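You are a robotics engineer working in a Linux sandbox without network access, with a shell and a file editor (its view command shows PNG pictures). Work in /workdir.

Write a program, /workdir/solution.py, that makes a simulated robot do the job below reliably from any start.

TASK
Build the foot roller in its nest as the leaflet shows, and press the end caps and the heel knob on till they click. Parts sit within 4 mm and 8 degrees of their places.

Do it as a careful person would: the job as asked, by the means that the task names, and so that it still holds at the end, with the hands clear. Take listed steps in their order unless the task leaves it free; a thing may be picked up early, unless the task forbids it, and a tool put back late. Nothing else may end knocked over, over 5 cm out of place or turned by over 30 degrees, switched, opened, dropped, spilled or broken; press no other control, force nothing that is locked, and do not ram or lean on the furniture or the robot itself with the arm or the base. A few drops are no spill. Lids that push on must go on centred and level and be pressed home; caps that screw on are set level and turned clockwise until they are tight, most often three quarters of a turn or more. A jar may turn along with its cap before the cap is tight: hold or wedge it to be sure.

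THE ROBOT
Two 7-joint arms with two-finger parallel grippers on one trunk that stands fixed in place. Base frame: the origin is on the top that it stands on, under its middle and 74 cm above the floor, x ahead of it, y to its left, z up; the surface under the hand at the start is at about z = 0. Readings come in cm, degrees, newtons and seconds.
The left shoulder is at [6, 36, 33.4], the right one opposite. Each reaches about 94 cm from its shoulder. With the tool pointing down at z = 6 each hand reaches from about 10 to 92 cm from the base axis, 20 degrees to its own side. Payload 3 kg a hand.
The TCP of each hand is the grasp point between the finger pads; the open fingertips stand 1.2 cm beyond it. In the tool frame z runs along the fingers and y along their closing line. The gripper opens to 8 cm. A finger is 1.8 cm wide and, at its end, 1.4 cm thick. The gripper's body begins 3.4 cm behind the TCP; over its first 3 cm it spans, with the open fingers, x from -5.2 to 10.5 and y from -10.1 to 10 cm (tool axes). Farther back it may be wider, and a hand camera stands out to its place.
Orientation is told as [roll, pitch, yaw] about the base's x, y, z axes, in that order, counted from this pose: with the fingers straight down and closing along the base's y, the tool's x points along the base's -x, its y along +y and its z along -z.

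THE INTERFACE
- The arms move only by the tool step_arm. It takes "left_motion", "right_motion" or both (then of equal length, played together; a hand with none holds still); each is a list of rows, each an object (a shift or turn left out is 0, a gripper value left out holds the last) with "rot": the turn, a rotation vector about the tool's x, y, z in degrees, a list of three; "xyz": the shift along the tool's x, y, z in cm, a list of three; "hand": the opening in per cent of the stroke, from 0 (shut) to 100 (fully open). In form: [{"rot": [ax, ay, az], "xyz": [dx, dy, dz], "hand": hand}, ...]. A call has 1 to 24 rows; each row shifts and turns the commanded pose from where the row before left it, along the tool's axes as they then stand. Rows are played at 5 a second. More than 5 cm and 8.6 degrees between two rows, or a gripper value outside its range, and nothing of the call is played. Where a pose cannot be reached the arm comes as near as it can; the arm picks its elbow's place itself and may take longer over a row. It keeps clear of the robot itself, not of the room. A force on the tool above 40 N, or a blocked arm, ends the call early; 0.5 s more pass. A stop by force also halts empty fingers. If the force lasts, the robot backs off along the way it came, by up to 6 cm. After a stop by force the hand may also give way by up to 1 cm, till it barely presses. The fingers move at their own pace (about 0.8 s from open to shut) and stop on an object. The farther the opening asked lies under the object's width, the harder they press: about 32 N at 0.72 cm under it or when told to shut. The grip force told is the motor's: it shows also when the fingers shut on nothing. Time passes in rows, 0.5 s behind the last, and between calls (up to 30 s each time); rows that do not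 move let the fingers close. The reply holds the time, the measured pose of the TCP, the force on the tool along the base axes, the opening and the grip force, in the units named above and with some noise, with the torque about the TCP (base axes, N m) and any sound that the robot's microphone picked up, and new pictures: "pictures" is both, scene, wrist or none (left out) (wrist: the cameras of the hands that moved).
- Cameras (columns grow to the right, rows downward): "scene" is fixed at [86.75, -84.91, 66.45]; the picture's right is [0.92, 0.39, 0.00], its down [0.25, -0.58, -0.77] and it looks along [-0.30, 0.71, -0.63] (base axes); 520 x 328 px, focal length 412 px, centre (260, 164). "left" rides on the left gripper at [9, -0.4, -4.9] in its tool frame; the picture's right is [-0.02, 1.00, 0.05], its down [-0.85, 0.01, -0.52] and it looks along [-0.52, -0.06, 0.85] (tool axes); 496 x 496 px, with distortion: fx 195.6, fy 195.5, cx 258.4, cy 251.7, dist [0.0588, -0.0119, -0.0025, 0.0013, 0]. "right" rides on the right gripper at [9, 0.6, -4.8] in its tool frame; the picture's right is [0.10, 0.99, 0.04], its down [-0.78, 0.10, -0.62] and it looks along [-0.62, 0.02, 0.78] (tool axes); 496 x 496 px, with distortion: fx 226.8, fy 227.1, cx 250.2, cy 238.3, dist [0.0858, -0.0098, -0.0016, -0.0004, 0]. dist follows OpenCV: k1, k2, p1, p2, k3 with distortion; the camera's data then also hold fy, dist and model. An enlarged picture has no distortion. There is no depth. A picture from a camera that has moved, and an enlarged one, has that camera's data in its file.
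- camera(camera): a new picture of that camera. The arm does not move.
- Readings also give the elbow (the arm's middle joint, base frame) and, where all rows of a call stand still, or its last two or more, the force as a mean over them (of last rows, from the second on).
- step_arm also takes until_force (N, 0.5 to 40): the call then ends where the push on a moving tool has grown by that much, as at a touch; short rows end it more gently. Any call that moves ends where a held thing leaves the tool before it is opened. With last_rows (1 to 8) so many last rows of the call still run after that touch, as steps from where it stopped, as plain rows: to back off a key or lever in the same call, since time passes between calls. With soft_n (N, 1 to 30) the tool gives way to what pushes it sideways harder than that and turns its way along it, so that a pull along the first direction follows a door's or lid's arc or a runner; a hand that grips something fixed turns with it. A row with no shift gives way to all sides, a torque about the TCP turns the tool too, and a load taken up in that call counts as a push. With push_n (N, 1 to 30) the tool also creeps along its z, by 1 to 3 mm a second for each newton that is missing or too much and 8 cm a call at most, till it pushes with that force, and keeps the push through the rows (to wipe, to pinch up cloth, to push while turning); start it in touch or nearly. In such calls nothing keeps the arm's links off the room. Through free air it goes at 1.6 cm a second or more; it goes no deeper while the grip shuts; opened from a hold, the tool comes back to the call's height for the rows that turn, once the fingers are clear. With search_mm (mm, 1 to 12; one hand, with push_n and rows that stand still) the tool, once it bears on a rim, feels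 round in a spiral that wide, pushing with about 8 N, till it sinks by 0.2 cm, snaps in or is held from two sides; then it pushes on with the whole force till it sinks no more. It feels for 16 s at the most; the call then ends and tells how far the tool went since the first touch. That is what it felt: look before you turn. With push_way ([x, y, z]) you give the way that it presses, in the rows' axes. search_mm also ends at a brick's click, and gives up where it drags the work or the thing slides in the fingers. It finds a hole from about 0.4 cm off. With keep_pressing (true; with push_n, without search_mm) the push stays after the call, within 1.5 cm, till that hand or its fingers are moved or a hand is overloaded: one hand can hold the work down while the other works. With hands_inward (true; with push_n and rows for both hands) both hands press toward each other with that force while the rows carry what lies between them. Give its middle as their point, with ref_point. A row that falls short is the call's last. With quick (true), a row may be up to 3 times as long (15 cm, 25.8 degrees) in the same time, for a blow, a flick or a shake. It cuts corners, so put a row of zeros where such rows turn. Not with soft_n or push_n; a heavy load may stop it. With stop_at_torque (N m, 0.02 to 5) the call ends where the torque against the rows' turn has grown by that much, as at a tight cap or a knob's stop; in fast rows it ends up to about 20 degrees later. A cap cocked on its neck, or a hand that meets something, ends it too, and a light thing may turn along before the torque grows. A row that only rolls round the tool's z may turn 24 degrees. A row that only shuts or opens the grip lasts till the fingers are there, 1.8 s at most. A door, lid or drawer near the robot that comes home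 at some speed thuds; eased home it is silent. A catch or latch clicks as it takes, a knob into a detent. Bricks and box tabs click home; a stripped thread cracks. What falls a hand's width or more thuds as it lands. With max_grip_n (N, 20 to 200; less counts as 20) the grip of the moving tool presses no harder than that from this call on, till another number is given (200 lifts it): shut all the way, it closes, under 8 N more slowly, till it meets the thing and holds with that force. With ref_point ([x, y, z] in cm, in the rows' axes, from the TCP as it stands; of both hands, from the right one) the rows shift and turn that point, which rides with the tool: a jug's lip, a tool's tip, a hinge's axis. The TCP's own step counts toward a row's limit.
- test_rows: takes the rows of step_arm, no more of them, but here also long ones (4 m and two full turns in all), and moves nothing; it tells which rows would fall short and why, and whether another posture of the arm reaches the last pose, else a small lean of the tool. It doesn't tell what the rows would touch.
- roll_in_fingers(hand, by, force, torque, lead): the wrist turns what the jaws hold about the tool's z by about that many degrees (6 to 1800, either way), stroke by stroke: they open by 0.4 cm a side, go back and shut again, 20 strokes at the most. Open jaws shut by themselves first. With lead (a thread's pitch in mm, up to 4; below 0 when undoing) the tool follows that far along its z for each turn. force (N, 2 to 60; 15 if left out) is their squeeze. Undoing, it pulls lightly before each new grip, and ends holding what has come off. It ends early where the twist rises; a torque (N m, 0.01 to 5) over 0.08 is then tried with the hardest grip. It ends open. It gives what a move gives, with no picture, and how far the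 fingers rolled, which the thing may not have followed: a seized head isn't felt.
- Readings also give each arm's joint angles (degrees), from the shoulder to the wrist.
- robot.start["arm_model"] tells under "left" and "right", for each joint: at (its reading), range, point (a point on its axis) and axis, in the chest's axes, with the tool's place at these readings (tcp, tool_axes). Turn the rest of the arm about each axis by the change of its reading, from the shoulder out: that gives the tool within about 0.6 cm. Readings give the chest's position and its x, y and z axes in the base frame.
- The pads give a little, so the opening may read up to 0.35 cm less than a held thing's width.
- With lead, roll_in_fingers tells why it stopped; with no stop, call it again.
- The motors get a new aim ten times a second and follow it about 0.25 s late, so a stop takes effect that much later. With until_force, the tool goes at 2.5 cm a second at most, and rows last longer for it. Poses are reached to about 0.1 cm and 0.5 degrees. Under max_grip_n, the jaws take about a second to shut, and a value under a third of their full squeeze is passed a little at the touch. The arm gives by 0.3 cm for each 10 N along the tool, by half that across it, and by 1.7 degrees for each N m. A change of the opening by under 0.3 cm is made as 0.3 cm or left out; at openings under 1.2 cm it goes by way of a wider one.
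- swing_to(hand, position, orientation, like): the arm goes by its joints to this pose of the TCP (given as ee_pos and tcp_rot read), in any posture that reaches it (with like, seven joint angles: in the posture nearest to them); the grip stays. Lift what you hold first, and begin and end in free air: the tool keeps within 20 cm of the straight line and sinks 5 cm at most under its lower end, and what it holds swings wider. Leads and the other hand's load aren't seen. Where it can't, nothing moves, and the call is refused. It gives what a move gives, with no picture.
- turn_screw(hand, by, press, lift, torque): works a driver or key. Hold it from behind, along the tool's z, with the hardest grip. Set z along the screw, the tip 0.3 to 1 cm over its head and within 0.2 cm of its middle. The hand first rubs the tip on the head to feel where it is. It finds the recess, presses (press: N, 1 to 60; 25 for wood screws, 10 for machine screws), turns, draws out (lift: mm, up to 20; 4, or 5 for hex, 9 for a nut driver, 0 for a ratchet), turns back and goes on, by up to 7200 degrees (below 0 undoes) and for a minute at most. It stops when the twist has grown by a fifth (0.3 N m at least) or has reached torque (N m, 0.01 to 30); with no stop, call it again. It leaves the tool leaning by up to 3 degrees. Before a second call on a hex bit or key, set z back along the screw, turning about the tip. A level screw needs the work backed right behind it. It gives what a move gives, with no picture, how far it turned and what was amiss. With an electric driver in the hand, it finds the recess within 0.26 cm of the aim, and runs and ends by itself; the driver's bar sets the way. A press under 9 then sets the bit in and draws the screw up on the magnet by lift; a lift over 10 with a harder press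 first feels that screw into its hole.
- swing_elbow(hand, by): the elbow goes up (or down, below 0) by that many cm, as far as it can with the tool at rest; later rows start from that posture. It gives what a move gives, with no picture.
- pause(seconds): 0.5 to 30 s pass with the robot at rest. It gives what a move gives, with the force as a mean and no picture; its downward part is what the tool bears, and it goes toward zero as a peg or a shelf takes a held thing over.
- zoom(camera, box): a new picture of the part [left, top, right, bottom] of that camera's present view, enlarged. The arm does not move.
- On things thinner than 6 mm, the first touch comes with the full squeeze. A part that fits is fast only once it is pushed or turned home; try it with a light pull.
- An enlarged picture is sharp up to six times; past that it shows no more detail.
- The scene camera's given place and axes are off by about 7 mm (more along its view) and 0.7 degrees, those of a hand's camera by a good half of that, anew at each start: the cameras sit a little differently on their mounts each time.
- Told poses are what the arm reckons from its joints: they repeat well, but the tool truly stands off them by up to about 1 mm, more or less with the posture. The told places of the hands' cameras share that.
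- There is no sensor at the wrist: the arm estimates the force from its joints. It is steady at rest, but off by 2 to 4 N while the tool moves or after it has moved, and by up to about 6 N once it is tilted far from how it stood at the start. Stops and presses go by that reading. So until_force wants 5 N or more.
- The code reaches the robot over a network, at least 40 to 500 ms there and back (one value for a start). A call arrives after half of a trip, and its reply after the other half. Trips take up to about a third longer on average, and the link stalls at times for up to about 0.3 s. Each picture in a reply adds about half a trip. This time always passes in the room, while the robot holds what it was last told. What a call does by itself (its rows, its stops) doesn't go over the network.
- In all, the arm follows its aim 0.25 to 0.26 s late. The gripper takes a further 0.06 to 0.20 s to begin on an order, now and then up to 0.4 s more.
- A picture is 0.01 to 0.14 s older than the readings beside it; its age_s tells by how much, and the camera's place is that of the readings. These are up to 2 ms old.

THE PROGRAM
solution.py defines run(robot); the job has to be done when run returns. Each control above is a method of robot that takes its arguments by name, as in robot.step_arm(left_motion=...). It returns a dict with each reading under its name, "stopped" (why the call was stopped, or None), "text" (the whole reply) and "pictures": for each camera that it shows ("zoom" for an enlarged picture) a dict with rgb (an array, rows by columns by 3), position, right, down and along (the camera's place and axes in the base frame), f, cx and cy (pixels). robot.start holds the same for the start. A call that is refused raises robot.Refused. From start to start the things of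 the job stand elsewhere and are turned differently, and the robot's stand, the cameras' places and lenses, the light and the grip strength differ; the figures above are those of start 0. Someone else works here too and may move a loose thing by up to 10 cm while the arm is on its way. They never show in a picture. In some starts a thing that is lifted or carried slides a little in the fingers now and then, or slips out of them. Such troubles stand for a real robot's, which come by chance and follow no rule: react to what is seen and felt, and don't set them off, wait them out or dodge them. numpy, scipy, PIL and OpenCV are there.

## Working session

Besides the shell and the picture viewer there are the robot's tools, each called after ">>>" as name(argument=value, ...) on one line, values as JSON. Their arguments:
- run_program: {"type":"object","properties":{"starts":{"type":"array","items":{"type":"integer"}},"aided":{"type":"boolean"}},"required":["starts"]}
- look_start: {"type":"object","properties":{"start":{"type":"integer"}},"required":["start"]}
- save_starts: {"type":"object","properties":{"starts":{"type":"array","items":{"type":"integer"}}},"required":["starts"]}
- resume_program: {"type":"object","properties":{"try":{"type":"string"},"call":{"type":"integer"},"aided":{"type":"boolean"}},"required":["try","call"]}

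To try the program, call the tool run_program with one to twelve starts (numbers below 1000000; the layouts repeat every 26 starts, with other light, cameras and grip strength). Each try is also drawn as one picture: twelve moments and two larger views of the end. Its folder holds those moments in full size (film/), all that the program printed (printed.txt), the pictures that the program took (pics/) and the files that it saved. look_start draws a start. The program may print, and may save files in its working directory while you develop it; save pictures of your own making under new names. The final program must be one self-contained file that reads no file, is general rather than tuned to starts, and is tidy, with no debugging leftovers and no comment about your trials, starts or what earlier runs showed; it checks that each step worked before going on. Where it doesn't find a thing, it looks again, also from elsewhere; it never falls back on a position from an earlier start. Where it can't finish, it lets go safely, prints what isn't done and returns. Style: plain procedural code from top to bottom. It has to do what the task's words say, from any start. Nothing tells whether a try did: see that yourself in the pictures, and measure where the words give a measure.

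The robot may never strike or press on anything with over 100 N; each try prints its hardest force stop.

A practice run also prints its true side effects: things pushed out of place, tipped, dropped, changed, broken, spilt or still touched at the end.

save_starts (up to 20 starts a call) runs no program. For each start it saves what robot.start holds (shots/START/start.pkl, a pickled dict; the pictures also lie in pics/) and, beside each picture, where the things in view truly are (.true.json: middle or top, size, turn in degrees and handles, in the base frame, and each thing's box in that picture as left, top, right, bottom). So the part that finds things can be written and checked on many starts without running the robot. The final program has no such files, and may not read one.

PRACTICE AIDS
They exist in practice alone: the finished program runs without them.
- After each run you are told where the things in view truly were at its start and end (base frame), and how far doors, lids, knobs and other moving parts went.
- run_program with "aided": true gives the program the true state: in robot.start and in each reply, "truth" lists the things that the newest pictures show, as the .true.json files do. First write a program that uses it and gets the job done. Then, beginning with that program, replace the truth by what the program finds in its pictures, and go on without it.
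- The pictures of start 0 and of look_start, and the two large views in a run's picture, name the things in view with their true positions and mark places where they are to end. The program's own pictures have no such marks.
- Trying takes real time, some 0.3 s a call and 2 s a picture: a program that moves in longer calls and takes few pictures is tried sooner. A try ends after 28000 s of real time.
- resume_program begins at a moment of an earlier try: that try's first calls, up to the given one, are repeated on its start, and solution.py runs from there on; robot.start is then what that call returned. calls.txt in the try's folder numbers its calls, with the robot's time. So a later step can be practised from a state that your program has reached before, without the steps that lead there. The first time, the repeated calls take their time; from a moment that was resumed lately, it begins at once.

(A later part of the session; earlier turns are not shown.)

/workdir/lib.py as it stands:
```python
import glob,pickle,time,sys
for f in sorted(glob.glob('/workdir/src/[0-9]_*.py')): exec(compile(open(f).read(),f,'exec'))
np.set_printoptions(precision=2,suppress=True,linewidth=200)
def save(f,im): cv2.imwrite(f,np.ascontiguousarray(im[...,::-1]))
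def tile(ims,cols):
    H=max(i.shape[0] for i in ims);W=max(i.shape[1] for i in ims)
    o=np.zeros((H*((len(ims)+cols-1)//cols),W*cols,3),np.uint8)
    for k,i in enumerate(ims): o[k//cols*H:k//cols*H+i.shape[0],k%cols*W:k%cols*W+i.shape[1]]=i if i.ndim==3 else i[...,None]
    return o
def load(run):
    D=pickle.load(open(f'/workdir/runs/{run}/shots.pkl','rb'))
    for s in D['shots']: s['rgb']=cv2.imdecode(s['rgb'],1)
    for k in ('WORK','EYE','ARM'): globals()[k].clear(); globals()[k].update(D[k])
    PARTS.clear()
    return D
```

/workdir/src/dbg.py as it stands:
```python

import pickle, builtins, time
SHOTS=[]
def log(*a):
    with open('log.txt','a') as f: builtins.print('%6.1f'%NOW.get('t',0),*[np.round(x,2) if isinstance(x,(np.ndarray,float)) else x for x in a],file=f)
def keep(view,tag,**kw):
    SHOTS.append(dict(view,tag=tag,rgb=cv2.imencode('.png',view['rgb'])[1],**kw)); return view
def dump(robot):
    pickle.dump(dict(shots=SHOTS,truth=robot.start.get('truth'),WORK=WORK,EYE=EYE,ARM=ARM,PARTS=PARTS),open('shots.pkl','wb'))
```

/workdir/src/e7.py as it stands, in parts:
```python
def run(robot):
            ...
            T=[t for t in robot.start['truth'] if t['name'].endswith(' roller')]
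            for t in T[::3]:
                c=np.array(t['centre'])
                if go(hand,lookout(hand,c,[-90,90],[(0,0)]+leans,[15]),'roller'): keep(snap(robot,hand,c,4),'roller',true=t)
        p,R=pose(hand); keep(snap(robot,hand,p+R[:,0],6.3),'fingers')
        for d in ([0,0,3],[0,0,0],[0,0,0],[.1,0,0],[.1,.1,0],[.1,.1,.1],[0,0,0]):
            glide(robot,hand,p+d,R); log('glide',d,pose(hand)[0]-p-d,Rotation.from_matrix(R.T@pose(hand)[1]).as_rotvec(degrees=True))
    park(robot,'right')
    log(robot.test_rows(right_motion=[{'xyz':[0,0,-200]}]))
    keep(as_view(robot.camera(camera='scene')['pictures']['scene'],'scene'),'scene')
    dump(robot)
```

```bash
cd /workdir; cat runs/013_start80/log.txt; grep -v True runs/013_start87/log.txt | grep -v glide;  grep swing runs/013_start80/calls.txt | wc -l; sed -i 's/\[0,0,-200\]/[0,0,-140]/' src/e7.py; cat src/1_core.py src/2_see.py src/dbg.py src/e7.py > solution.py
```

```text
   0.0 board [53.2   1.87  0.5 ] 54.0 leaflet [-29.19   6.09  -0.5 ] -12.0
   5.0 left frame True [ 49.  34.  -2.  97. -19.  68. -39.] dq 1.1 err [-0.03 -0.01 -0.04] cpu 0.02 None
   7.7 left frame True [ 25.  23.   2. 117.  32.  49. -32.] dq 2.44 err [-0.01  0.04  0.02] cpu 0.01 None
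  12.0 left frame True [ 45.  16.  -2. 128. -25.  33.  88.] dq 1.98 err [ 0.01  0.05 -0.01] cpu 0.02 None
  14.7 left frame True [ 44.  41. -15.  85.  20.  80. 107.] dq 0.99 err [-0.02  0.02 -0.01] cpu 0.01 None
  22.6 left frame True [  45.   12.   -7.  147.   -7.   -3. -170.] dq 3.63 err [ 0.02 -0.   -0.01] cpu 0.04 None
  26.0 left frame True [  44.   42.   -1.   81.   -9.   80. -109.] dq 1.65 err [ 0.03  0.02 -0.01] cpu 0.01 None
  30.1 left axles True [ 46.  10.   0. 129.   5.  66.   8.] dq 1.22 err [-0.04 -0.03 -0.01] cpu 0.02 None
  33.9 left axles True [ 68. -19. -29. 170. -84.  10. -96.] dq 1.61 err [-0.07 -0.01  0.03] cpu 0.02 None
  37.7 left caps True [ 42. -24.   0. 162.   3.  67.   4.] dq 0.46 err [ 0.01 -0.01  0.05] cpu 0.02 None
  43.4 left caps True [  43.  -25.    0.  165.    3.   55. -174.] dq 0.9 err [-0.03  0.03  0.03] cpu 0.02 None
  48.9 left caps2 True [ 35.  -1.  -0. 159.  -1.  47.  -0.] dq 5.44 err [ 0.   -0.02 -0.  ] cpu 0.02 None
  55.1 left caps2 True [  53.    0.   -0.  159.  -17.   54. -143.] dq 15.67 err [-0.03  0.01  0.  ] cpu 0.02 None
  58.4 glide [0, 0, 3] [ 0.01  0.   -0.03] [-0.    0.09 -0.05]
  59.7 glide [0, 0, 0] [0.02 0.   0.01] [ 0.02 -0.08 -0.16]
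  60.7 glide [0, 0, 0] [ 0.   -0.01  0.03] [0.15 0.26 0.28]
  61.7 glide [0.1, 0, 0] [-0.09  0.    0.02] [-0.04 -0.04 -0.08]
  62.6 glide [0.1, 0.1, 0] [ 0.06  0.02 -0.09] [-0.04 -0.04 -0.08]
  63.6 glide [0.1, 0.1, 0.1] [0.05 0.02 0.07] [-0.04  0.05 -0.13]
  64.8 glide [0, 0, 0] [-0.07 -0.07 -0.04] [-0.04 -0.04 -0.08]
  72.2 right frame True [ 31.  13.   2. 135.  51.  24.  83.] dq 3.13 err [ 0.02 -0.   -0.02] cpu 0.04 None
  75.2 right frame True [42. 42. -1. 80. -5. 82. 79.] dq 0.17 err [-0.01 -0.02  0.  ] cpu 0.01 None
  78.3 right frame True [ 40.  12.  -1. 138. -12.  16.  26.] dq 0.61 err [0.01 0.   0.01] cpu 0.01 None
  81.8 right frame True [ 29.  37.   1.  90.  14.  74. -60.] dq 0.34 err [-0.01 -0.01 -0.03] cpu 0.01 None
  84.4 right frame True [ 50.  19.  -2. 123. -38.  42. -66.] dq 0.33 err [-0.07  0.01  0.01] cpu 0.01 None
  88.9 right frame True [   1.   22.   28.  124.   25.   39. -197.] dq 2.28 err [0.   0.03 0.01] cpu 0.02 None
  96.0 right rollers True [ 7. 57.  2. 52. 16. 89. 41.] dq 0.8 err [ 0.05  0.03 -0.03] cpu 0.03 None
 100.6 right rollers True [ 26.  26.  -3. 112. -37.  35. -92.] dq 0.94 err [ 0.02  0.03 -0.02] cpu 0.02 None
 103.2 right roller True [  23.   56.   -0.   65.   -0.   59. -121.] dq 0.8 err [ 0.02  0.02 -0.05] cpu 0.01 None
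 105.1 right roller True [  26.   49.   -0.   78.   -0.   53. -118.] dq 0.14 err [-0.01  0.    0.05] cpu 0.01 None
 107.4 right roller True [  22.   30.   -0.  112.   -0.   38. -122.] dq 0.3 err [-0.05  0.    0.05] cpu 0.01 None
 110.0 right roller True [   9.   34.   -0.  104.   -0.   41. -135.] dq 0.5 err [0.04 0.12 0.02] cpu 0.01 None
 112.9 glide [0, 0, 3] [-0.01 -0.15  0.  ] [0. 0. 0.]
 114.1 glide [0, 0, 0] [-0.02  0.04  0.02] [0. 0. 0.]
 115.2 glide [0, 0, 0] [ 0.04  0.   -0.01] [0. 0. 0.]
 116.1 glide [0.1, 0, 0] [-0.06  0.   -0.02] [0. 0. 0.]
 117.1 glide [0.1, 0.1, 0] [-0.02 -0.01 -0.01] [0. 0. 0.]
 118.1 glide [0.1, 0.1, 0.1] [-0.02  0.   -0.01] [0. 0. 0.]
 119.1 glide [0, 0, 0] [ 0.04  0.   -0.03] [0. 0. 0.]
   0.0 board [ 46.02 -10.46   0.5 ] -56.0 leaflet [-29.74   6.91  -0.5 ] 12.0
27
```

>>> run_program(starts=[78,79,80,81,83,84,85,86,87,88], aided=true)

```text
start 78: the program ran to its end; ended at 117 s after 75 calls; force stops 0; side effects: none; picture: runs/014_start78/film.png
truly, at the start (base frame, cm): ribbed brown roller middle [68.8, -46.8, 2.5], turned 4.0 degrees; fluted teal roller middle [68.6, -41.2, 2.5], turned 2.0 degrees; fluted teal roller middle [61.9, -35.7, 2.5], turned 2.0 degrees; ribbed brown roller middle [68.5, -35.5, 2.5], turned 2.0 degrees; roller axle middle [52.2, 3.5, 2.1], turned -178.0 degrees; fluted teal roller middle [48.8, -36.1, 2.5], turned -174.0 degrees; ribbed brown roller middle [62.1, -40.8, 2.5], turned -5.0 degrees; ribbed brown roller middle [49.3, -49.4, 2.5], turned -175.0 degrees; fluted teal roller middle [55.7, -47.2, 2.5], turned 2.0 degrees; roller axle middle [48.5, 3.4, 2.1], turned -178.0 degrees; ribbed brown roller middle [55.5, -41.6, 2.5], turned 2.0 degrees; fluted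 teal roller middle [62.4, -47.0, 2.5], turned -178.0 degrees; fluted teal roller middle [49.0, -41.7, 2.5], turned 4.0 degrees; ribbed brown roller middle [55.5, -35.9, 2.5], turned -178.0 degrees; roller axle middle [44.7, 3.3, 2.1], turned -178.0 degrees; axle end cap middle [67.0, 18.0, 1.9], turned 2.0 degrees
truly, at the end (base frame, cm): ribbed brown roller middle [68.8, -46.8, 2.5], turned 4.0 degrees; fluted teal roller middle [68.6, -41.2, 2.5], turned 2.0 degrees; fluted teal roller middle [61.9, -35.7, 2.5], turned 2.0 degrees; ribbed brown roller middle [68.5, -35.5, 2.5], turned 2.0 degrees; roller axle middle [52.2, 3.5, 2.1], turned -178.0 degrees; fluted teal roller middle [48.8, -36.1, 2.5], turned -174.0 degrees; ribbed brown roller middle [62.1, -40.8, 2.5], turned -5.0 degrees; ribbed brown roller middle [49.3, -49.4, 2.5], turned -175.0 degrees; fluted teal roller middle [55.7, -47.2, 2.5], turned 2.0 degrees; roller axle middle [48.5, 3.4, 2.1], turned -178.0 degrees; ribbed brown roller middle [55.5, -41.6, 2.5], turned 2.0 degrees; fluted teal roller middle [62.4, -47.0, 2.5], turned -178.0 degrees; fluted teal roller middle [49.0, -41.7, 2.5], turned 4.0 degrees; ribbed brown roller middle [55.5, -35.9, 2.5], turned -178.0 degrees; roller axle middle [44.7, 3.3, 2.1], turned -178.0 degrees; axle end cap middle [67.0, 18.0, 1.9], turned 2.0 degrees

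start 79: the program ran to its end; ended at 114 s after 75 calls; force stops 0; side effects: none; picture: runs/014_start79/film.png
truly, at the start (base frame, cm): ribbed brown roller middle [67.9, -53.5, 2.0], turned 1.0 degrees; fluted teal roller middle [67.9, -47.9, 2.0], turned 0.0 degrees; fluted teal roller middle [61.5, -52.4, 2.0], turned 5.0 degrees; ribbed brown roller middle [67.7, -42.3, 2.0], turned 1.0 degrees; roller axle middle [52.0, -3.5, 1.5], turned -179.0 degrees; fluted teal roller middle [55.0, -48.2, 2.0], turned -179.0 degrees; ribbed brown roller middle [54.9, -39.6, 2.0], turned 168.0 degrees; ribbed brown roller middle [55.1, -53.8, 2.0], turned -179.0 degrees; fluted teal roller middle [61.3, -48.0, 2.0], turned 1.0 degrees; roller axle middle [48.3, -3.6, 1.5], turned -179.0 degrees; ribbed brown roller middle [48.4, -48.3, 2.0], turned -179.0 degrees; fluted teal roller middle [48.5, -53.9, 2.0], turned -179.0 degrees; fluted teal roller middle [61.2, -42.5, 2.0], turned 1.0 degrees; ribbed brown roller middle [48.1, -42.7, 2.0], turned 1.0 degrees; roller axle middle [42.4, -2.9, 1.0], turned 165.0 degrees; axle end cap middle [66.7, 10.8, 1.3], turned -179.0 degrees
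truly, at the end (base frame, cm): ribbed brown roller middle [67.9, -53.5, 2.0], turned 1.0 degrees; fluted teal roller middle [67.9, -47.9, 2.0], turned 0.0 degrees; fluted teal roller middle [61.5, -52.4, 2.0], turned 5.0 degrees; ribbed brown roller middle [67.7, -42.3, 2.0], turned 1.0 degrees; roller axle middle [52.0, -3.5, 1.5], turned -179.0 degrees; fluted teal roller middle [55.0, -48.2, 2.0], turned -179.0 degrees; ribbed brown roller middle [54.9, -39.6, 2.0], turned 168.0 degrees; ribbed brown roller middle [55.1, -53.8, 2.0], turned -179.0 degrees; fluted teal roller middle [61.3, -48.0, 2.0], turned 1.0 degrees; roller axle middle [48.3, -3.6, 1.5], turned -179.0 degrees; ribbed brown roller middle [48.4, -48.3, 2.0], turned -179.0 degrees; fluted teal roller middle [48.5, -53.9, 2.0], turned -179.0 degrees; fluted teal roller middle [61.2, -42.5, 2.0], turned 1.0 degrees; ribbed brown roller middle [48.1, -42.7, 2.0], turned 1.0 degrees; roller axle middle [42.4, -2.9, 1.0], turned 165.0 degrees; axle end cap middle [66.7, 10.8, 1.3], turned -179.0 degrees

start 80: the program ran to its end; ended at 124 s after 75 calls; force stops 0; side effects: none; picture: runs/014_start80/film.png
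truly, at the start (base frame, cm): ribbed brown roller middle [78.9, -8.0, 2.4], turned 55.0 degrees; fluted teal roller middle [79.8, -16.3, 2.4], turned -125.0 degrees; fluted teal roller middle [71.5, -18.5, 2.4], turned -125.0 degrees; ribbed brown roller middle [74.3, -4.8, 2.4], turned 55.0 degrees; roller axle middle [33.8, 5.4, 1.9], turned -125.0 degrees; fluted teal roller middle [82.3, -10.3, 2.4], turned 51.0 degrees; ribbed brown roller middle [75.1, -13.3, 2.4], turned 55.0 degrees; ribbed brown roller middle [65.7, -14.5, 2.4], turned 52.0 degrees; fluted teal roller middle [70.6, -10.1, 2.4], turned 55.0 degrees; roller axle middle [31.7, 2.4, 1.9], turned -125.0 degrees; ribbed brown roller middle [76.1, -21.7, 2.4], turned -125.0 degrees; fluted teal roller middle [72.3, -27.0, 2.4], turned -125.0 degrees; fluted teal roller middle [68.6, -24.5, 2.4], turned 51.0 degrees; ribbed brown roller middle [63.1, -20.7, 2.4], turned 55.0 degrees; roller axle middle [29.6, -0.7, 1.9], turned -125.0 degrees; axle end cap middle [31.0, 25.7, 1.7], turned 55.0 degrees
truly, at the end (base frame, cm): ribbed brown roller middle [78.9, -8.0, 2.4], turned 55.0 degrees; fluted teal roller middle [79.8, -16.3, 2.4], turned -125.0 degrees; fluted teal roller middle [71.5, -18.5, 2.4], turned -125.0 degrees; ribbed brown roller middle [74.3, -4.8, 2.4], turned 55.0 degrees; roller axle middle [33.8, 5.4, 1.9], turned -125.0 degrees; fluted teal roller middle [82.3, -10.3, 2.4], turned 51.0 degrees; ribbed brown roller middle [75.1, -13.3, 2.4], turned 55.0 degrees; ribbed brown roller middle [65.7, -14.5, 2.4], turned 52.0 degrees; fluted teal roller middle [70.6, -10.1, 2.4], turned 55.0 degrees; roller axle middle [31.7, 2.4, 1.9], turned -125.0 degrees; ribbed brown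 roller middle [76.1, -21.7, 2.4], turned -125.0 degrees; fluted teal roller middle [72.3, -27.0, 2.4], turned -125.0 degrees; fluted teal roller middle [68.6, -24.5, 2.4], turned 51.0 degrees; ribbed brown roller middle [63.1, -20.7, 2.4], turned 55.0 degrees; roller axle middle [29.6, -0.7, 1.9], turned -125.0 degrees; axle end cap middle [31.0, 25.7, 1.7], turned 55.0 degrees

start 81: the program ran to its end; ended at 130 s after 75 calls; force stops 0; side effects: none; picture: runs/014_start81/film.png
truly, at the start (base frame, cm): ribbed brown roller middle [71.2, -15.1, 2.2], turned -144.0 degrees; fluted teal roller middle [78.9, -23.8, 2.2], turned -139.0 degrees; fluted teal roller middle [55.8, -28.6, 2.2], turned 41.0 degrees; ribbed brown roller middle [74.0, -18.2, 2.2], turned -141.0 degrees; roller axle middle [32.7, 5.2, 1.7], turned -139.0 degrees; fluted teal roller middle [73.7, -28.4, 2.2], turned 41.0 degrees; ribbed brown roller middle [61.0, -24.0, 2.2], turned 44.0 degrees; ribbed brown roller middle [68.7, -32.7, 2.2], turned -139.0 degrees; fluted teal roller middle [69.9, -24.0, 2.2], turned 43.0 degrees; roller axle middle [29.8, 2.7, 1.7], turned -139.0 degrees; ribbed brown roller middle [65.5, -18.9, 2.2], turned 38.0 degrees; fluted teal roller middle [63.5, -37.3, 2.2], turned 41.0 degrees; fluted teal roller middle [59.7, -32.9, 2.2], turned 41.0 degrees; ribbed brown roller middle [64.9, -28.3, 2.2], turned -139.0 degrees; roller axle middle [25.4, -1.9, 1.2], turned -154.0 degrees; axle end cap middle [34.9, 26.5, 1.5], turned 41.0 degrees
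truly, at the end (base frame, cm): ribbed brown roller middle [71.2, -15.1, 2.2], turned -144.0 degrees; fluted teal roller middle [78.9, -23.8, 2.2], turned -139.0 degrees; fluted teal roller middle [55.8, -28.6, 2.2], turned 41.0 degrees; ribbed brown roller middle [74.0, -18.2, 2.2], turned -141.0 degrees; roller axle middle [32.7, 5.2, 1.7], turned -139.0 degrees; fluted teal roller middle [73.7, -28.4, 2.2], turned 41.0 degrees; ribbed brown roller middle [61.0, -24.0, 2.2], turned 44.0 degrees; ribbed brown roller middle [68.7, -32.7, 2.2], turned -139.0 degrees; fluted teal roller middle [69.9, -24.0, 2.2], turned 43.0 degrees; roller axle middle [29.8, 2.7, 1.7], turned -139.0 degrees; ribbed brown roller middle [65.5, -18.9, 2.2], turned 38.0 degrees; fluted teal roller middle [63.5, -37.3, 2.2], turned 41.0 degrees; fluted teal roller middle [59.7, -32.9, 2.2], turned 41.0 degrees; ribbed brown roller middle [64.9, -28.3, 2.2], turned -139.0 degrees; roller axle middle [25.4, -1.9, 1.2], turned -154.0 degrees; axle end cap middle [34.9, 26.5, 1.5], turned 41.0 degrees

start 83: the program ran to its end; ended at 106 s after 75 calls; force stops 0; side effects: none; picture: runs/014_start83/film.png
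truly, at the start (base frame, cm): ribbed brown roller middle [62.5, -38.6, 1.7], turned 4.0 degrees; fluted teal roller middle [69.9, -49.2, 1.8], turned -176.0 degrees; fluted teal roller middle [56.6, -44.6, 1.8], turned -176.0 degrees; ribbed brown roller middle [56.2, -39.1, 1.8], turned -176.0 degrees; roller axle middle [51.3, -0.5, 1.3], turned -176.0 degrees; fluted teal roller middle [63.3, -49.7, 1.7], turned 4.0 degrees; ribbed brown roller middle [62.9, -44.1, 1.7], turned 4.0 degrees; ribbed brown roller middle [50.1, -45.1, 1.8], turned -176.0 degrees; fluted teal roller middle [56.8, -48.9, 1.7], turned 6.0 degrees; roller axle middle [47.6, -0.8, 1.3], turned -176.0 degrees; ribbed brown roller middle [69.3, -43.7, 1.7], turned 4.0 degrees; fluted teal roller middle [50.5, -50.6, 1.8], turned 0.0 degrees; fluted teal roller middle [68.9, -38.1, 1.7], turned 4.0 degrees; ribbed brown roller middle [49.6, -39.5, 1.7], turned 4.0 degrees; roller axle middle [43.9, -1.0, 1.3], turned 4.0 degrees; axle end cap middle [65.0, 16.1, 1.1], turned -178.0 degrees
truly, at the end (base frame, cm): ribbed brown roller middle [62.5, -38.6, 1.7], turned 4.0 degrees; fluted teal roller middle [69.9, -49.2, 1.8], turned -176.0 degrees; fluted teal roller middle [56.6, -44.6, 1.8], turned -176.0 degrees; ribbed brown roller middle [56.2, -39.1, 1.8], turned -176.0 degrees; roller axle middle [51.3, -0.5, 1.3], turned -176.0 degrees; fluted teal roller middle [63.3, -49.7, 1.7], turned 4.0 degrees; ribbed brown roller middle [62.9, -44.1, 1.7], turned 4.0 degrees; ribbed brown roller middle [50.1, -45.1, 1.8], turned -176.0 degrees; fluted teal roller middle [56.8, -48.9, 1.7], turned 6.0 degrees; roller axle middle [47.6, -0.8, 1.3], turned -176.0 degrees; ribbed brown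 roller middle [69.3, -43.7, 1.7], turned 4.0 degrees; fluted teal roller middle [50.5, -50.6, 1.8], turned 0.0 degrees; fluted teal roller middle [68.9, -38.1, 1.7], turned 4.0 degrees; ribbed brown roller middle [49.6, -39.5, 1.7], turned 4.0 degrees; roller axle middle [43.9, -1.0, 1.3], turned 4.0 degrees; axle end cap middle [65.0, 16.1, 1.1], turned -178.0 degrees

start 84: the program ran to its end; ended at 126 s after 75 calls; force stops 0; side effects: none; picture: runs/014_start84/film.png
truly, at the start (base frame, cm): ribbed brown roller middle [43.3, -44.3, 2.2], turned -2.0 degrees; fluted teal roller middle [64.0, -45.1, 2.2], turned -2.0 degrees; fluted teal roller middle [57.3, -38.9, 2.2], turned -1.0 degrees; ribbed brown roller middle [64.2, -39.2, 2.2], turned -2.0 degrees; roller axle middle [50.1, 2.8, 1.7], turned 178.0 degrees; fluted teal roller middle [56.9, -50.7, 2.2], turned -2.0 degrees; ribbed brown roller middle [57.1, -44.8, 2.2], turned -4.0 degrees; ribbed brown roller middle [50.5, -38.7, 2.2], turned -178.0 degrees; fluted teal roller middle [50.4, -44.6, 2.2], turned 178.0 degrees; roller axle middle [46.1, 3.0, 1.7], turned 178.0 degrees; ribbed brown roller middle [43.2, -50.2, 2.2], turned -178.0 degrees; fluted teal roller middle [50.2, -50.5, 2.2], turned 178.0 degrees; fluted teal roller middle [63.8, -51.0, 2.2], turned -2.0 degrees; ribbed brown roller middle [43.6, -38.4, 2.2], turned 0.0 degrees; roller axle middle [42.2, 3.1, 1.7], turned 178.0 degrees; axle end cap middle [66.5, 17.0, 1.5], turned -2.0 degrees
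truly, at the end (base frame, cm): ribbed brown roller middle [43.3, -44.3, 2.2], turned -2.0 degrees; fluted teal roller middle [64.0, -45.1, 2.2], turned -2.0 degrees; fluted teal roller middle [57.3, -38.9, 2.2], turned -1.0 degrees; ribbed brown roller middle [64.2, -39.2, 2.2], turned -2.0 degrees; roller axle middle [50.1, 2.8, 1.7], turned 178.0 degrees; fluted teal roller middle [56.9, -50.7, 2.2], turned -2.0 degrees; ribbed brown roller middle [57.1, -44.8, 2.2], turned -4.0 degrees; ribbed brown roller middle [50.5, -38.7, 2.2], turned -178.0 degrees; fluted teal roller middle [50.4, -44.6, 2.2], turned 178.0 degrees; roller axle middle [46.1, 3.0, 1.7], turned 178.0 degrees; ribbed brown roller middle [43.2, -50.2, 2.2], turned -178.0 degrees; fluted teal roller middle [50.2, -50.5, 2.2], turned 178.0 degrees; fluted teal roller middle [63.8, -51.0, 2.2], turned -2.0 degrees; ribbed brown roller middle [43.6, -38.4, 2.2], turned 0.0 degrees; roller axle middle [42.2, 3.1, 1.7], turned 178.0 degrees; axle end cap middle [66.5, 17.0, 1.5], turned -2.0 degrees

start 85: the program ran to its end; ended at 137 s after 75 calls; force stops 0; side effects: none; picture: runs/014_start85/film.png
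truly, at the start (base frame, cm): ribbed brown roller middle [30.4, -30.8, 1.7], turned -35.0 degrees; fluted teal roller middle [35.2, -25.6, 1.7], turned -42.0 degrees; fluted teal roller middle [30.4, -20.9, 1.7], turned -44.0 degrees; ribbed brown roller middle [17.0, -15.4, 1.7], turned -48.0 degrees; roller axle middle [56.1, 18.6, 1.2], turned 136.0 degrees; fluted teal roller middle [25.8, -15.9, 1.7], turned -42.0 degrees; ribbed brown roller middle [34.4, -16.7, 1.7], turned -44.0 degrees; ribbed brown roller middle [38.9, -21.9, 1.7], turned 138.0 degrees; fluted teal roller middle [24.6, -7.4, 1.7], turned -44.0 degrees; roller axle middle [53.3, 21.3, 1.2], turned 136.0 degrees; ribbed brown roller middle [26.5, -25.3, 1.7], turned 136.0 degrees; fluted teal roller middle [20.6, -11.6, 1.7], turned -44.0 degrees; fluted teal roller middle [29.5, -12.1, 1.7], turned -41.0 degrees; ribbed brown roller middle [21.5, -20.5, 1.7], turned -44.0 degrees; roller axle middle [51.0, 24.6, 1.2], turned 136.0 degrees; axle end cap middle [78.6, 19.9, 1.0], turned -40.0 degrees
truly, at the end (base frame, cm): ribbed brown roller middle [30.4, -30.8, 1.7], turned -35.0 degrees; fluted teal roller middle [35.2, -25.6, 1.7], turned -42.0 degrees; fluted teal roller middle [30.4, -20.9, 1.7], turned -44.0 degrees; ribbed brown roller middle [17.0, -15.4, 1.7], turned -48.0 degrees; roller axle middle [56.1, 18.6, 1.2], turned 136.0 degrees; fluted teal roller middle [25.8, -15.9, 1.7], turned -42.0 degrees; ribbed brown roller middle [34.4, -16.7, 1.7], turned -44.0 degrees; ribbed brown roller middle [38.9, -21.9, 1.7], turned 138.0 degrees; fluted teal roller middle [24.6, -7.4, 1.7], turned -44.0 degrees; roller axle middle [53.3, 21.3, 1.2], turned 136.0 degrees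; ribbed brown roller middle [26.5, -25.3, 1.7], turned 136.0 degrees; fluted teal roller middle [20.6, -11.6, 1.7], turned -44.0 degrees; fluted teal roller middle [29.5, -12.1, 1.7], turned -41.0 degrees; ribbed brown roller middle [21.5, -20.5, 1.7], turned -44.0 degrees; roller axle middle [51.0, 24.6, 1.2], turned 136.0 degrees; axle end cap middle [78.6, 19.9, 1.0], turned -40.0 degrees

start 86: the program ran to its end; ended at 108 s after 75 calls; force stops 0; side effects: none; picture: runs/014_start86/film.png
truly, at the start (base frame, cm): ribbed brown roller middle [51.6, -53.8, 1.9], turned 4.0 degrees; fluted teal roller middle [58.3, -53.3, 1.9], turned 4.0 degrees; fluted teal roller middle [64.8, -47.7, 1.9], turned -174.0 degrees; ribbed brown roller middle [65.2, -52.8, 1.9], turned -176.0 degrees; roller axle middle [52.8, -1.8, 1.5], turned -176.0 degrees; fluted teal roller middle [71.1, -40.9, 1.9], turned -176.0 degrees; ribbed brown roller middle [71.8, -52.4, 1.9], turned 179.0 degrees; ribbed brown roller middle [57.5, -41.8, 1.9], turned 4.0 degrees; fluted teal roller middle [58.1, -47.6, 1.9], turned -176.0 degrees; roller axle middle [49.0, -2.1, 1.5], turned -176.0 degrees; ribbed brown roller middle [71.5, -46.6, 1.9], turned -176.0 degrees; fluted teal roller middle [64.4, -41.4, 1.9], turned -176.0 degrees; fluted teal roller middle [51.2, -48.0, 1.9], turned 4.0 degrees; ribbed brown roller middle [50.9, -42.3, 1.9], turned 4.0 degrees; roller axle middle [45.2, -2.4, 1.5], turned -176.0 degrees; axle end cap middle [67.3, 13.6, 1.3], turned 4.0 degrees
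truly, at the end (base frame, cm): ribbed brown roller middle [51.6, -53.8, 1.9], turned 4.0 degrees; fluted teal roller middle [58.3, -53.3, 1.9], turned 4.0 degrees; fluted teal roller middle [64.8, -47.7, 1.9], turned -174.0 degrees; ribbed brown roller middle [65.2, -52.8, 1.9], turned -176.0 degrees; roller axle middle [52.8, -1.8, 1.5], turned -176.0 degrees; fluted teal roller middle [71.1, -40.9, 1.9], turned -176.0 degrees; ribbed brown roller middle [71.8, -52.4, 1.9], turned 179.0 degrees; ribbed brown roller middle [57.5, -41.8, 1.9], turned 4.0 degrees; fluted teal roller middle [58.1, -47.6, 1.9], turned -176.0 degrees; roller axle middle [49.0, -2.1, 1.5], turned -176.0 degrees; ribbed brown roller middle [71.5, -46.6, 1.9], turned -176.0 degrees; fluted teal roller middle [64.4, -41.4, 1.9], turned -176.0 degrees; fluted teal roller middle [51.2, -48.0, 1.9], turned 4.0 degrees; ribbed brown roller middle [50.9, -42.3, 1.9], turned 4.0 degrees; roller axle middle [45.2, -2.4, 1.5], turned -176.0 degrees; axle end cap middle [67.3, 13.6, 1.3], turned 4.0 degrees

start 87: the program ran to its end; ended at 109 s after 75 calls; force stops 0; side effects: none; picture: runs/014_start87/film.png
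truly, at the start (base frame, cm): ribbed brown roller middle [26.9, -29.8, 2.1], turned -56.0 degrees; fluted teal roller middle [35.9, -24.1, 2.1], turned 120.0 degrees; fluted teal roller middle [28.4, -12.5, 2.1], turned 123.0 degrees; ribbed brown roller middle [32.1, -18.2, 2.1], turned -57.0 degrees; roller axle middle [62.0, 11.8, 1.6], turned 123.0 degrees; fluted teal roller middle [24.6, -6.6, 2.1], turned -57.0 degrees; ribbed brown roller middle [13.5, -13.8, 2.1], turned -63.0 degrees; ribbed brown roller middle [23.4, -15.7, 2.1], turned 118.0 degrees; fluted teal roller middle [31.7, -26.7, 2.1], turned -57.0 degrees; roller axle middle [59.9, 15.2, 1.6], turned 123.0 degrees; ribbed brown roller middle [19.2, -18.4, 2.1], turned 115.0 degrees; fluted teal roller middle [27.1, -21.5, 2.1], turned -60.0 degrees; fluted teal roller middle [19.6, -9.9, 2.1], turned 128.0 degrees; ribbed brown roller middle [22.1, -24.6, 2.1], turned -57.0 degrees; roller axle middle [57.7, 18.5, 1.6], turned 123.0 degrees; axle end cap middle [83.1, 6.5, 1.4], turned -57.0 degrees
truly, at the end (base frame, cm): ribbed brown roller middle [26.9, -29.8, 2.1], turned -56.0 degrees; fluted teal roller middle [35.9, -24.1, 2.1], turned 120.0 degrees; fluted teal roller middle [28.4, -12.5, 2.1], turned 123.0 degrees; ribbed brown roller middle [32.1, -18.2, 2.1], turned -57.0 degrees; roller axle middle [62.0, 11.8, 1.6], turned 123.0 degrees; fluted teal roller middle [24.6, -6.6, 2.1], turned -57.0 degrees; ribbed brown roller middle [13.5, -13.8, 2.1], turned -63.0 degrees; ribbed brown roller middle [23.4, -15.7, 2.1], turned 118.0 degrees; fluted teal roller middle [31.7, -26.7, 2.1], turned -57.0 degrees; roller axle middle [59.9, 15.2, 1.6], turned 123.0 degrees; ribbed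 brown roller middle [19.2, -18.4, 2.1], turned 115.0 degrees; fluted teal roller middle [27.1, -21.5, 2.1], turned -60.0 degrees; fluted teal roller middle [19.6, -9.9, 2.1], turned 128.0 degrees; ribbed brown roller middle [22.1, -24.6, 2.1], turned -57.0 degrees; roller axle middle [57.7, 18.5, 1.6], turned 123.0 degrees; axle end cap middle [83.1, 6.5, 1.4], turned -57.0 degrees

start 88: the program ran to its end; ended at 124 s after 77 calls; force stops 0; side effects: none; picture: runs/014_start88/film.png
truly, at the start (base frame, cm): ribbed brown roller middle [78.9, -14.5, 1.7], turned -128.0 degrees; fluted teal roller middle [60.6, -26.1, 1.8], turned -129.0 degrees; fluted teal roller middle [69.1, -15.5, 1.8], turned 55.0 degrees; ribbed brown roller middle [73.4, -10.2, 1.7], turned 51.0 degrees; roller axle middle [31.4, 3.4, 1.3], turned -129.0 degrees; fluted teal roller middle [73.8, -19.1, 1.8], turned -129.0 degrees; ribbed brown roller middle [77.5, -22.2, 1.8], turned -127.0 degrees; ribbed brown roller middle [69.6, -33.6, 1.7], turned 51.0 degrees; fluted teal roller middle [64.9, -20.7, 1.8], turned -129.0 degrees; roller axle middle [29.0, 0.3, 1.3], turned -129.0 degrees; ribbed brown roller middle [69.3, -24.6, 1.7], turned 51.0 degrees; fluted teal roller middle [74.0, -28.1, 1.8], turned -129.0 degrees; fluted teal roller middle [65.0, -29.9, 1.7], turned 51.0 degrees; ribbed brown roller middle [82.5, -17.6, 1.7], turned 51.0 degrees; roller axle middle [26.5, -2.8, 1.3], turned 51.0 degrees; axle end cap middle [29.8, 24.8, 1.1], turned -129.0 degrees
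truly, at the end (base frame, cm): ribbed brown roller middle [78.9, -14.5, 1.7], turned -128.0 degrees; fluted teal roller middle [60.6, -26.1, 1.8], turned -129.0 degrees; fluted teal roller middle [69.1, -15.5, 1.8], turned 55.0 degrees; ribbed brown roller middle [73.4, -10.2, 1.7], turned 51.0 degrees; roller axle middle [31.4, 3.4, 1.3], turned -129.0 degrees; fluted teal roller middle [73.8, -19.1, 1.8], turned -129.0 degrees; ribbed brown roller middle [77.5, -22.2, 1.8], turned -127.0 degrees; ribbed brown roller middle [69.6, -33.6, 1.7], turned 51.0 degrees; fluted teal roller middle [64.9, -20.7, 1.8], turned -129.0 degrees; roller axle middle [29.0, 0.3, 1.3], turned -129.0 degrees; ribbed brown roller middle [69.3, -24.6, 1.7], turned 51.0 degrees; fluted teal roller middle [74.0, -28.1, 1.8], turned -129.0 degrees; fluted teal roller middle [65.0, -29.9, 1.7], turned 51.0 degrees; ribbed brown roller middle [82.5, -17.6, 1.7], turned 51.0 degrees; roller axle middle [26.5, -2.8, 1.3], turned 51.0 degrees; axle end cap middle [29.8, 24.8, 1.1], turned -129.0 degrees
```

```bash
cd /workdir
grep -hv "True\|glide" runs/014_*/log.txt | cut -c1-420 | sort -u | tail -14; rm -f v/a.png; cat > t.py <<'EOF'
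exec(open('lib.py').read())
ims=[]
for k,n in enumerate((78,79,80,81,83,84,85,86,87,88)):
    S=load(f'014_start{n}')['shots']
    ims.append(cv2.resize([s for s in S if s['tag']=='frame'][k]['rgb'],(380,380),interpolation=cv2.INTER_AREA))
ims+=[cv2.resize(s['rgb'],(380,380)) for s in S if s['tag']=='fingers']
save('v/a.png',tile(ims,4))
EOF
python3 t.py
```

```text
   0.0 board [47.2  -3.72  0.5 ] -44.0 leaflet [-28.4    2.26  -0.5 ] 9.0
   0.0 board [53.2   1.87  0.5 ] 54.0 leaflet [-29.19   6.09  -0.5 ] -12.0
   0.0 board [53.65 -4.17  0.5 ] 40.0 leaflet [-27.4   -2.58  -0.5 ] -6.0
   0.0 board [55.58 -3.53  0.5 ] 50.0 leaflet [-25.64   2.24  -0.5 ] 3.0
 105.6 {'stopped': None, 'text': 'right hand would fall short: row 1 (row 1: the arm is stretched; short by 92.7 cm and 0.0 degrees; no clear posture reaches the last pose from here)', 'right hand would fall short': 'row 1 (row 1: the arm is stretched; short by 92.7 cm and 0.0 degrees; no clear posture reaches the last pose from here)', 'truth': [{'name': 'ribbed brown roller', 'centre': [62.5, -38.6, 1.7], 'size': [
 108.2 {'stopped': None, 'text': 'right hand would fall short: row 1 (row 1: the arm is stretched; short by 92.7 cm and 0.0 degrees; no clear posture reaches the last pose from here)', 'right hand would fall short': 'row 1 (row 1: the arm is stretched; short by 92.7 cm and 0.0 degrees; no clear posture reaches the last pose from here)', 'truth': [{'name': 'ribbed brown roller', 'centre': [51.6, -53.8, 1.9], 'size': [
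 108.3 {'stopped': None, 'text': 'right hand would fall short: row 1 (row 1: the arm is stretched; short by 92.8 cm and 0.0 degrees; no clear posture reaches the last pose from here)', 'right hand would fall short': 'row 1 (row 1: the arm is stretched; short by 92.8 cm and 0.0 degrees; no clear posture reaches the last pose from here)', 'truth': [{'name': 'ribbed brown roller', 'centre': [26.9, -29.8, 2.1], 'size': [
 114.1 {'stopped': None, 'text': 'right hand would fall short: row 1 (row 1: the arm is stretched; short by 92.8 cm and 0.0 degrees; no clear posture reaches the last pose from here)', 'right hand would fall short': 'row 1 (row 1: the arm is stretched; short by 92.8 cm and 0.0 degrees; no clear posture reaches the last pose from here)', 'truth': [{'name': 'ribbed brown roller', 'centre': [67.9, -53.5, 2.0], 'size': [
 116.4 {'stopped': None, 'text': 'right hand would fall short: row 1 (row 1: the arm is stretched; short by 92.8 cm and 0.0 degrees; no clear posture reaches the last pose from here)', 'right hand would fall short': 'row 1 (row 1: the arm is stretched; short by 92.8 cm and 0.0 degrees; no clear posture reaches the last pose from here)', 'truth': [{'name': 'ribbed brown roller', 'centre': [68.8, -46.8, 2.5], 'size': [
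 122.7 {'stopped': None, 'text': 'right hand would fall short: row 1 (row 1: the arm is stretched; short by 92.7 cm and 0.0 degrees; no clear posture reaches the last pose from here)', 'right hand would fall short': 'row 1 (row 1: the arm is stretched; short by 92.7 cm and 0.0 degrees; no clear posture reaches the last pose from here)', 'truth': [{'name': 'ribbed brown roller', 'centre': [78.9, -14.5, 1.7], 'size': [
 122.8 {'stopped': None, 'text': 'right hand would fall short: row 1 (row 1: the arm is stretched; short by 92.7 cm and 0.0 degrees; no clear posture reaches the last pose from here)', 'right hand would fall short': 'row 1 (row 1: the arm is stretched; short by 92.7 cm and 0.0 degrees; no clear posture reaches the last pose from here)', 'truth': [{'name': 'ribbed brown roller', 'centre': [78.9, -8.0, 2.4], 'size': [3
 124.9 {'stopped': None, 'text': 'right hand would fall short: row 1 (row 1: the arm is stretched; short by 92.8 cm and 0.0 degrees; no clear posture reaches the last pose from here)', 'right hand would fall short': 'row 1 (row 1: the arm is stretched; short by 92.8 cm and 0.0 degrees; no clear posture reaches the last pose from here)', 'truth': [{'name': 'ribbed brown roller', 'centre': [43.3, -44.3, 2.2], 'size': [
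 128.8 {'stopped': None, 'text': 'right hand would fall short: row 1 (row 1: the arm is stretched; short by 92.7 cm and 0.0 degrees; no clear posture reaches the last pose from here)', 'right hand would fall short': 'row 1 (row 1: the arm is stretched; short by 92.7 cm and 0.0 degrees; no clear posture reaches the last pose from here)', 'truth': [{'name': 'ribbed brown roller', 'centre': [71.2, -15.1, 2.2], 'size': [
 136.2 {'stopped': None, 'text': 'right hand would fall short: row 1 (row 1: the arm is stretched; short by 92.7 cm and 0.0 degrees; no clear posture reaches the last pose from here)', 'right hand would fall short': 'row 1 (row 1: the arm is stretched; short by 92.7 cm and 0.0 degrees; no clear posture reaches the last pose from here)', 'truth': [{'name': 'ribbed brown roller', 'centre': [30.4, -30.8, 1.7], 'size': [
```

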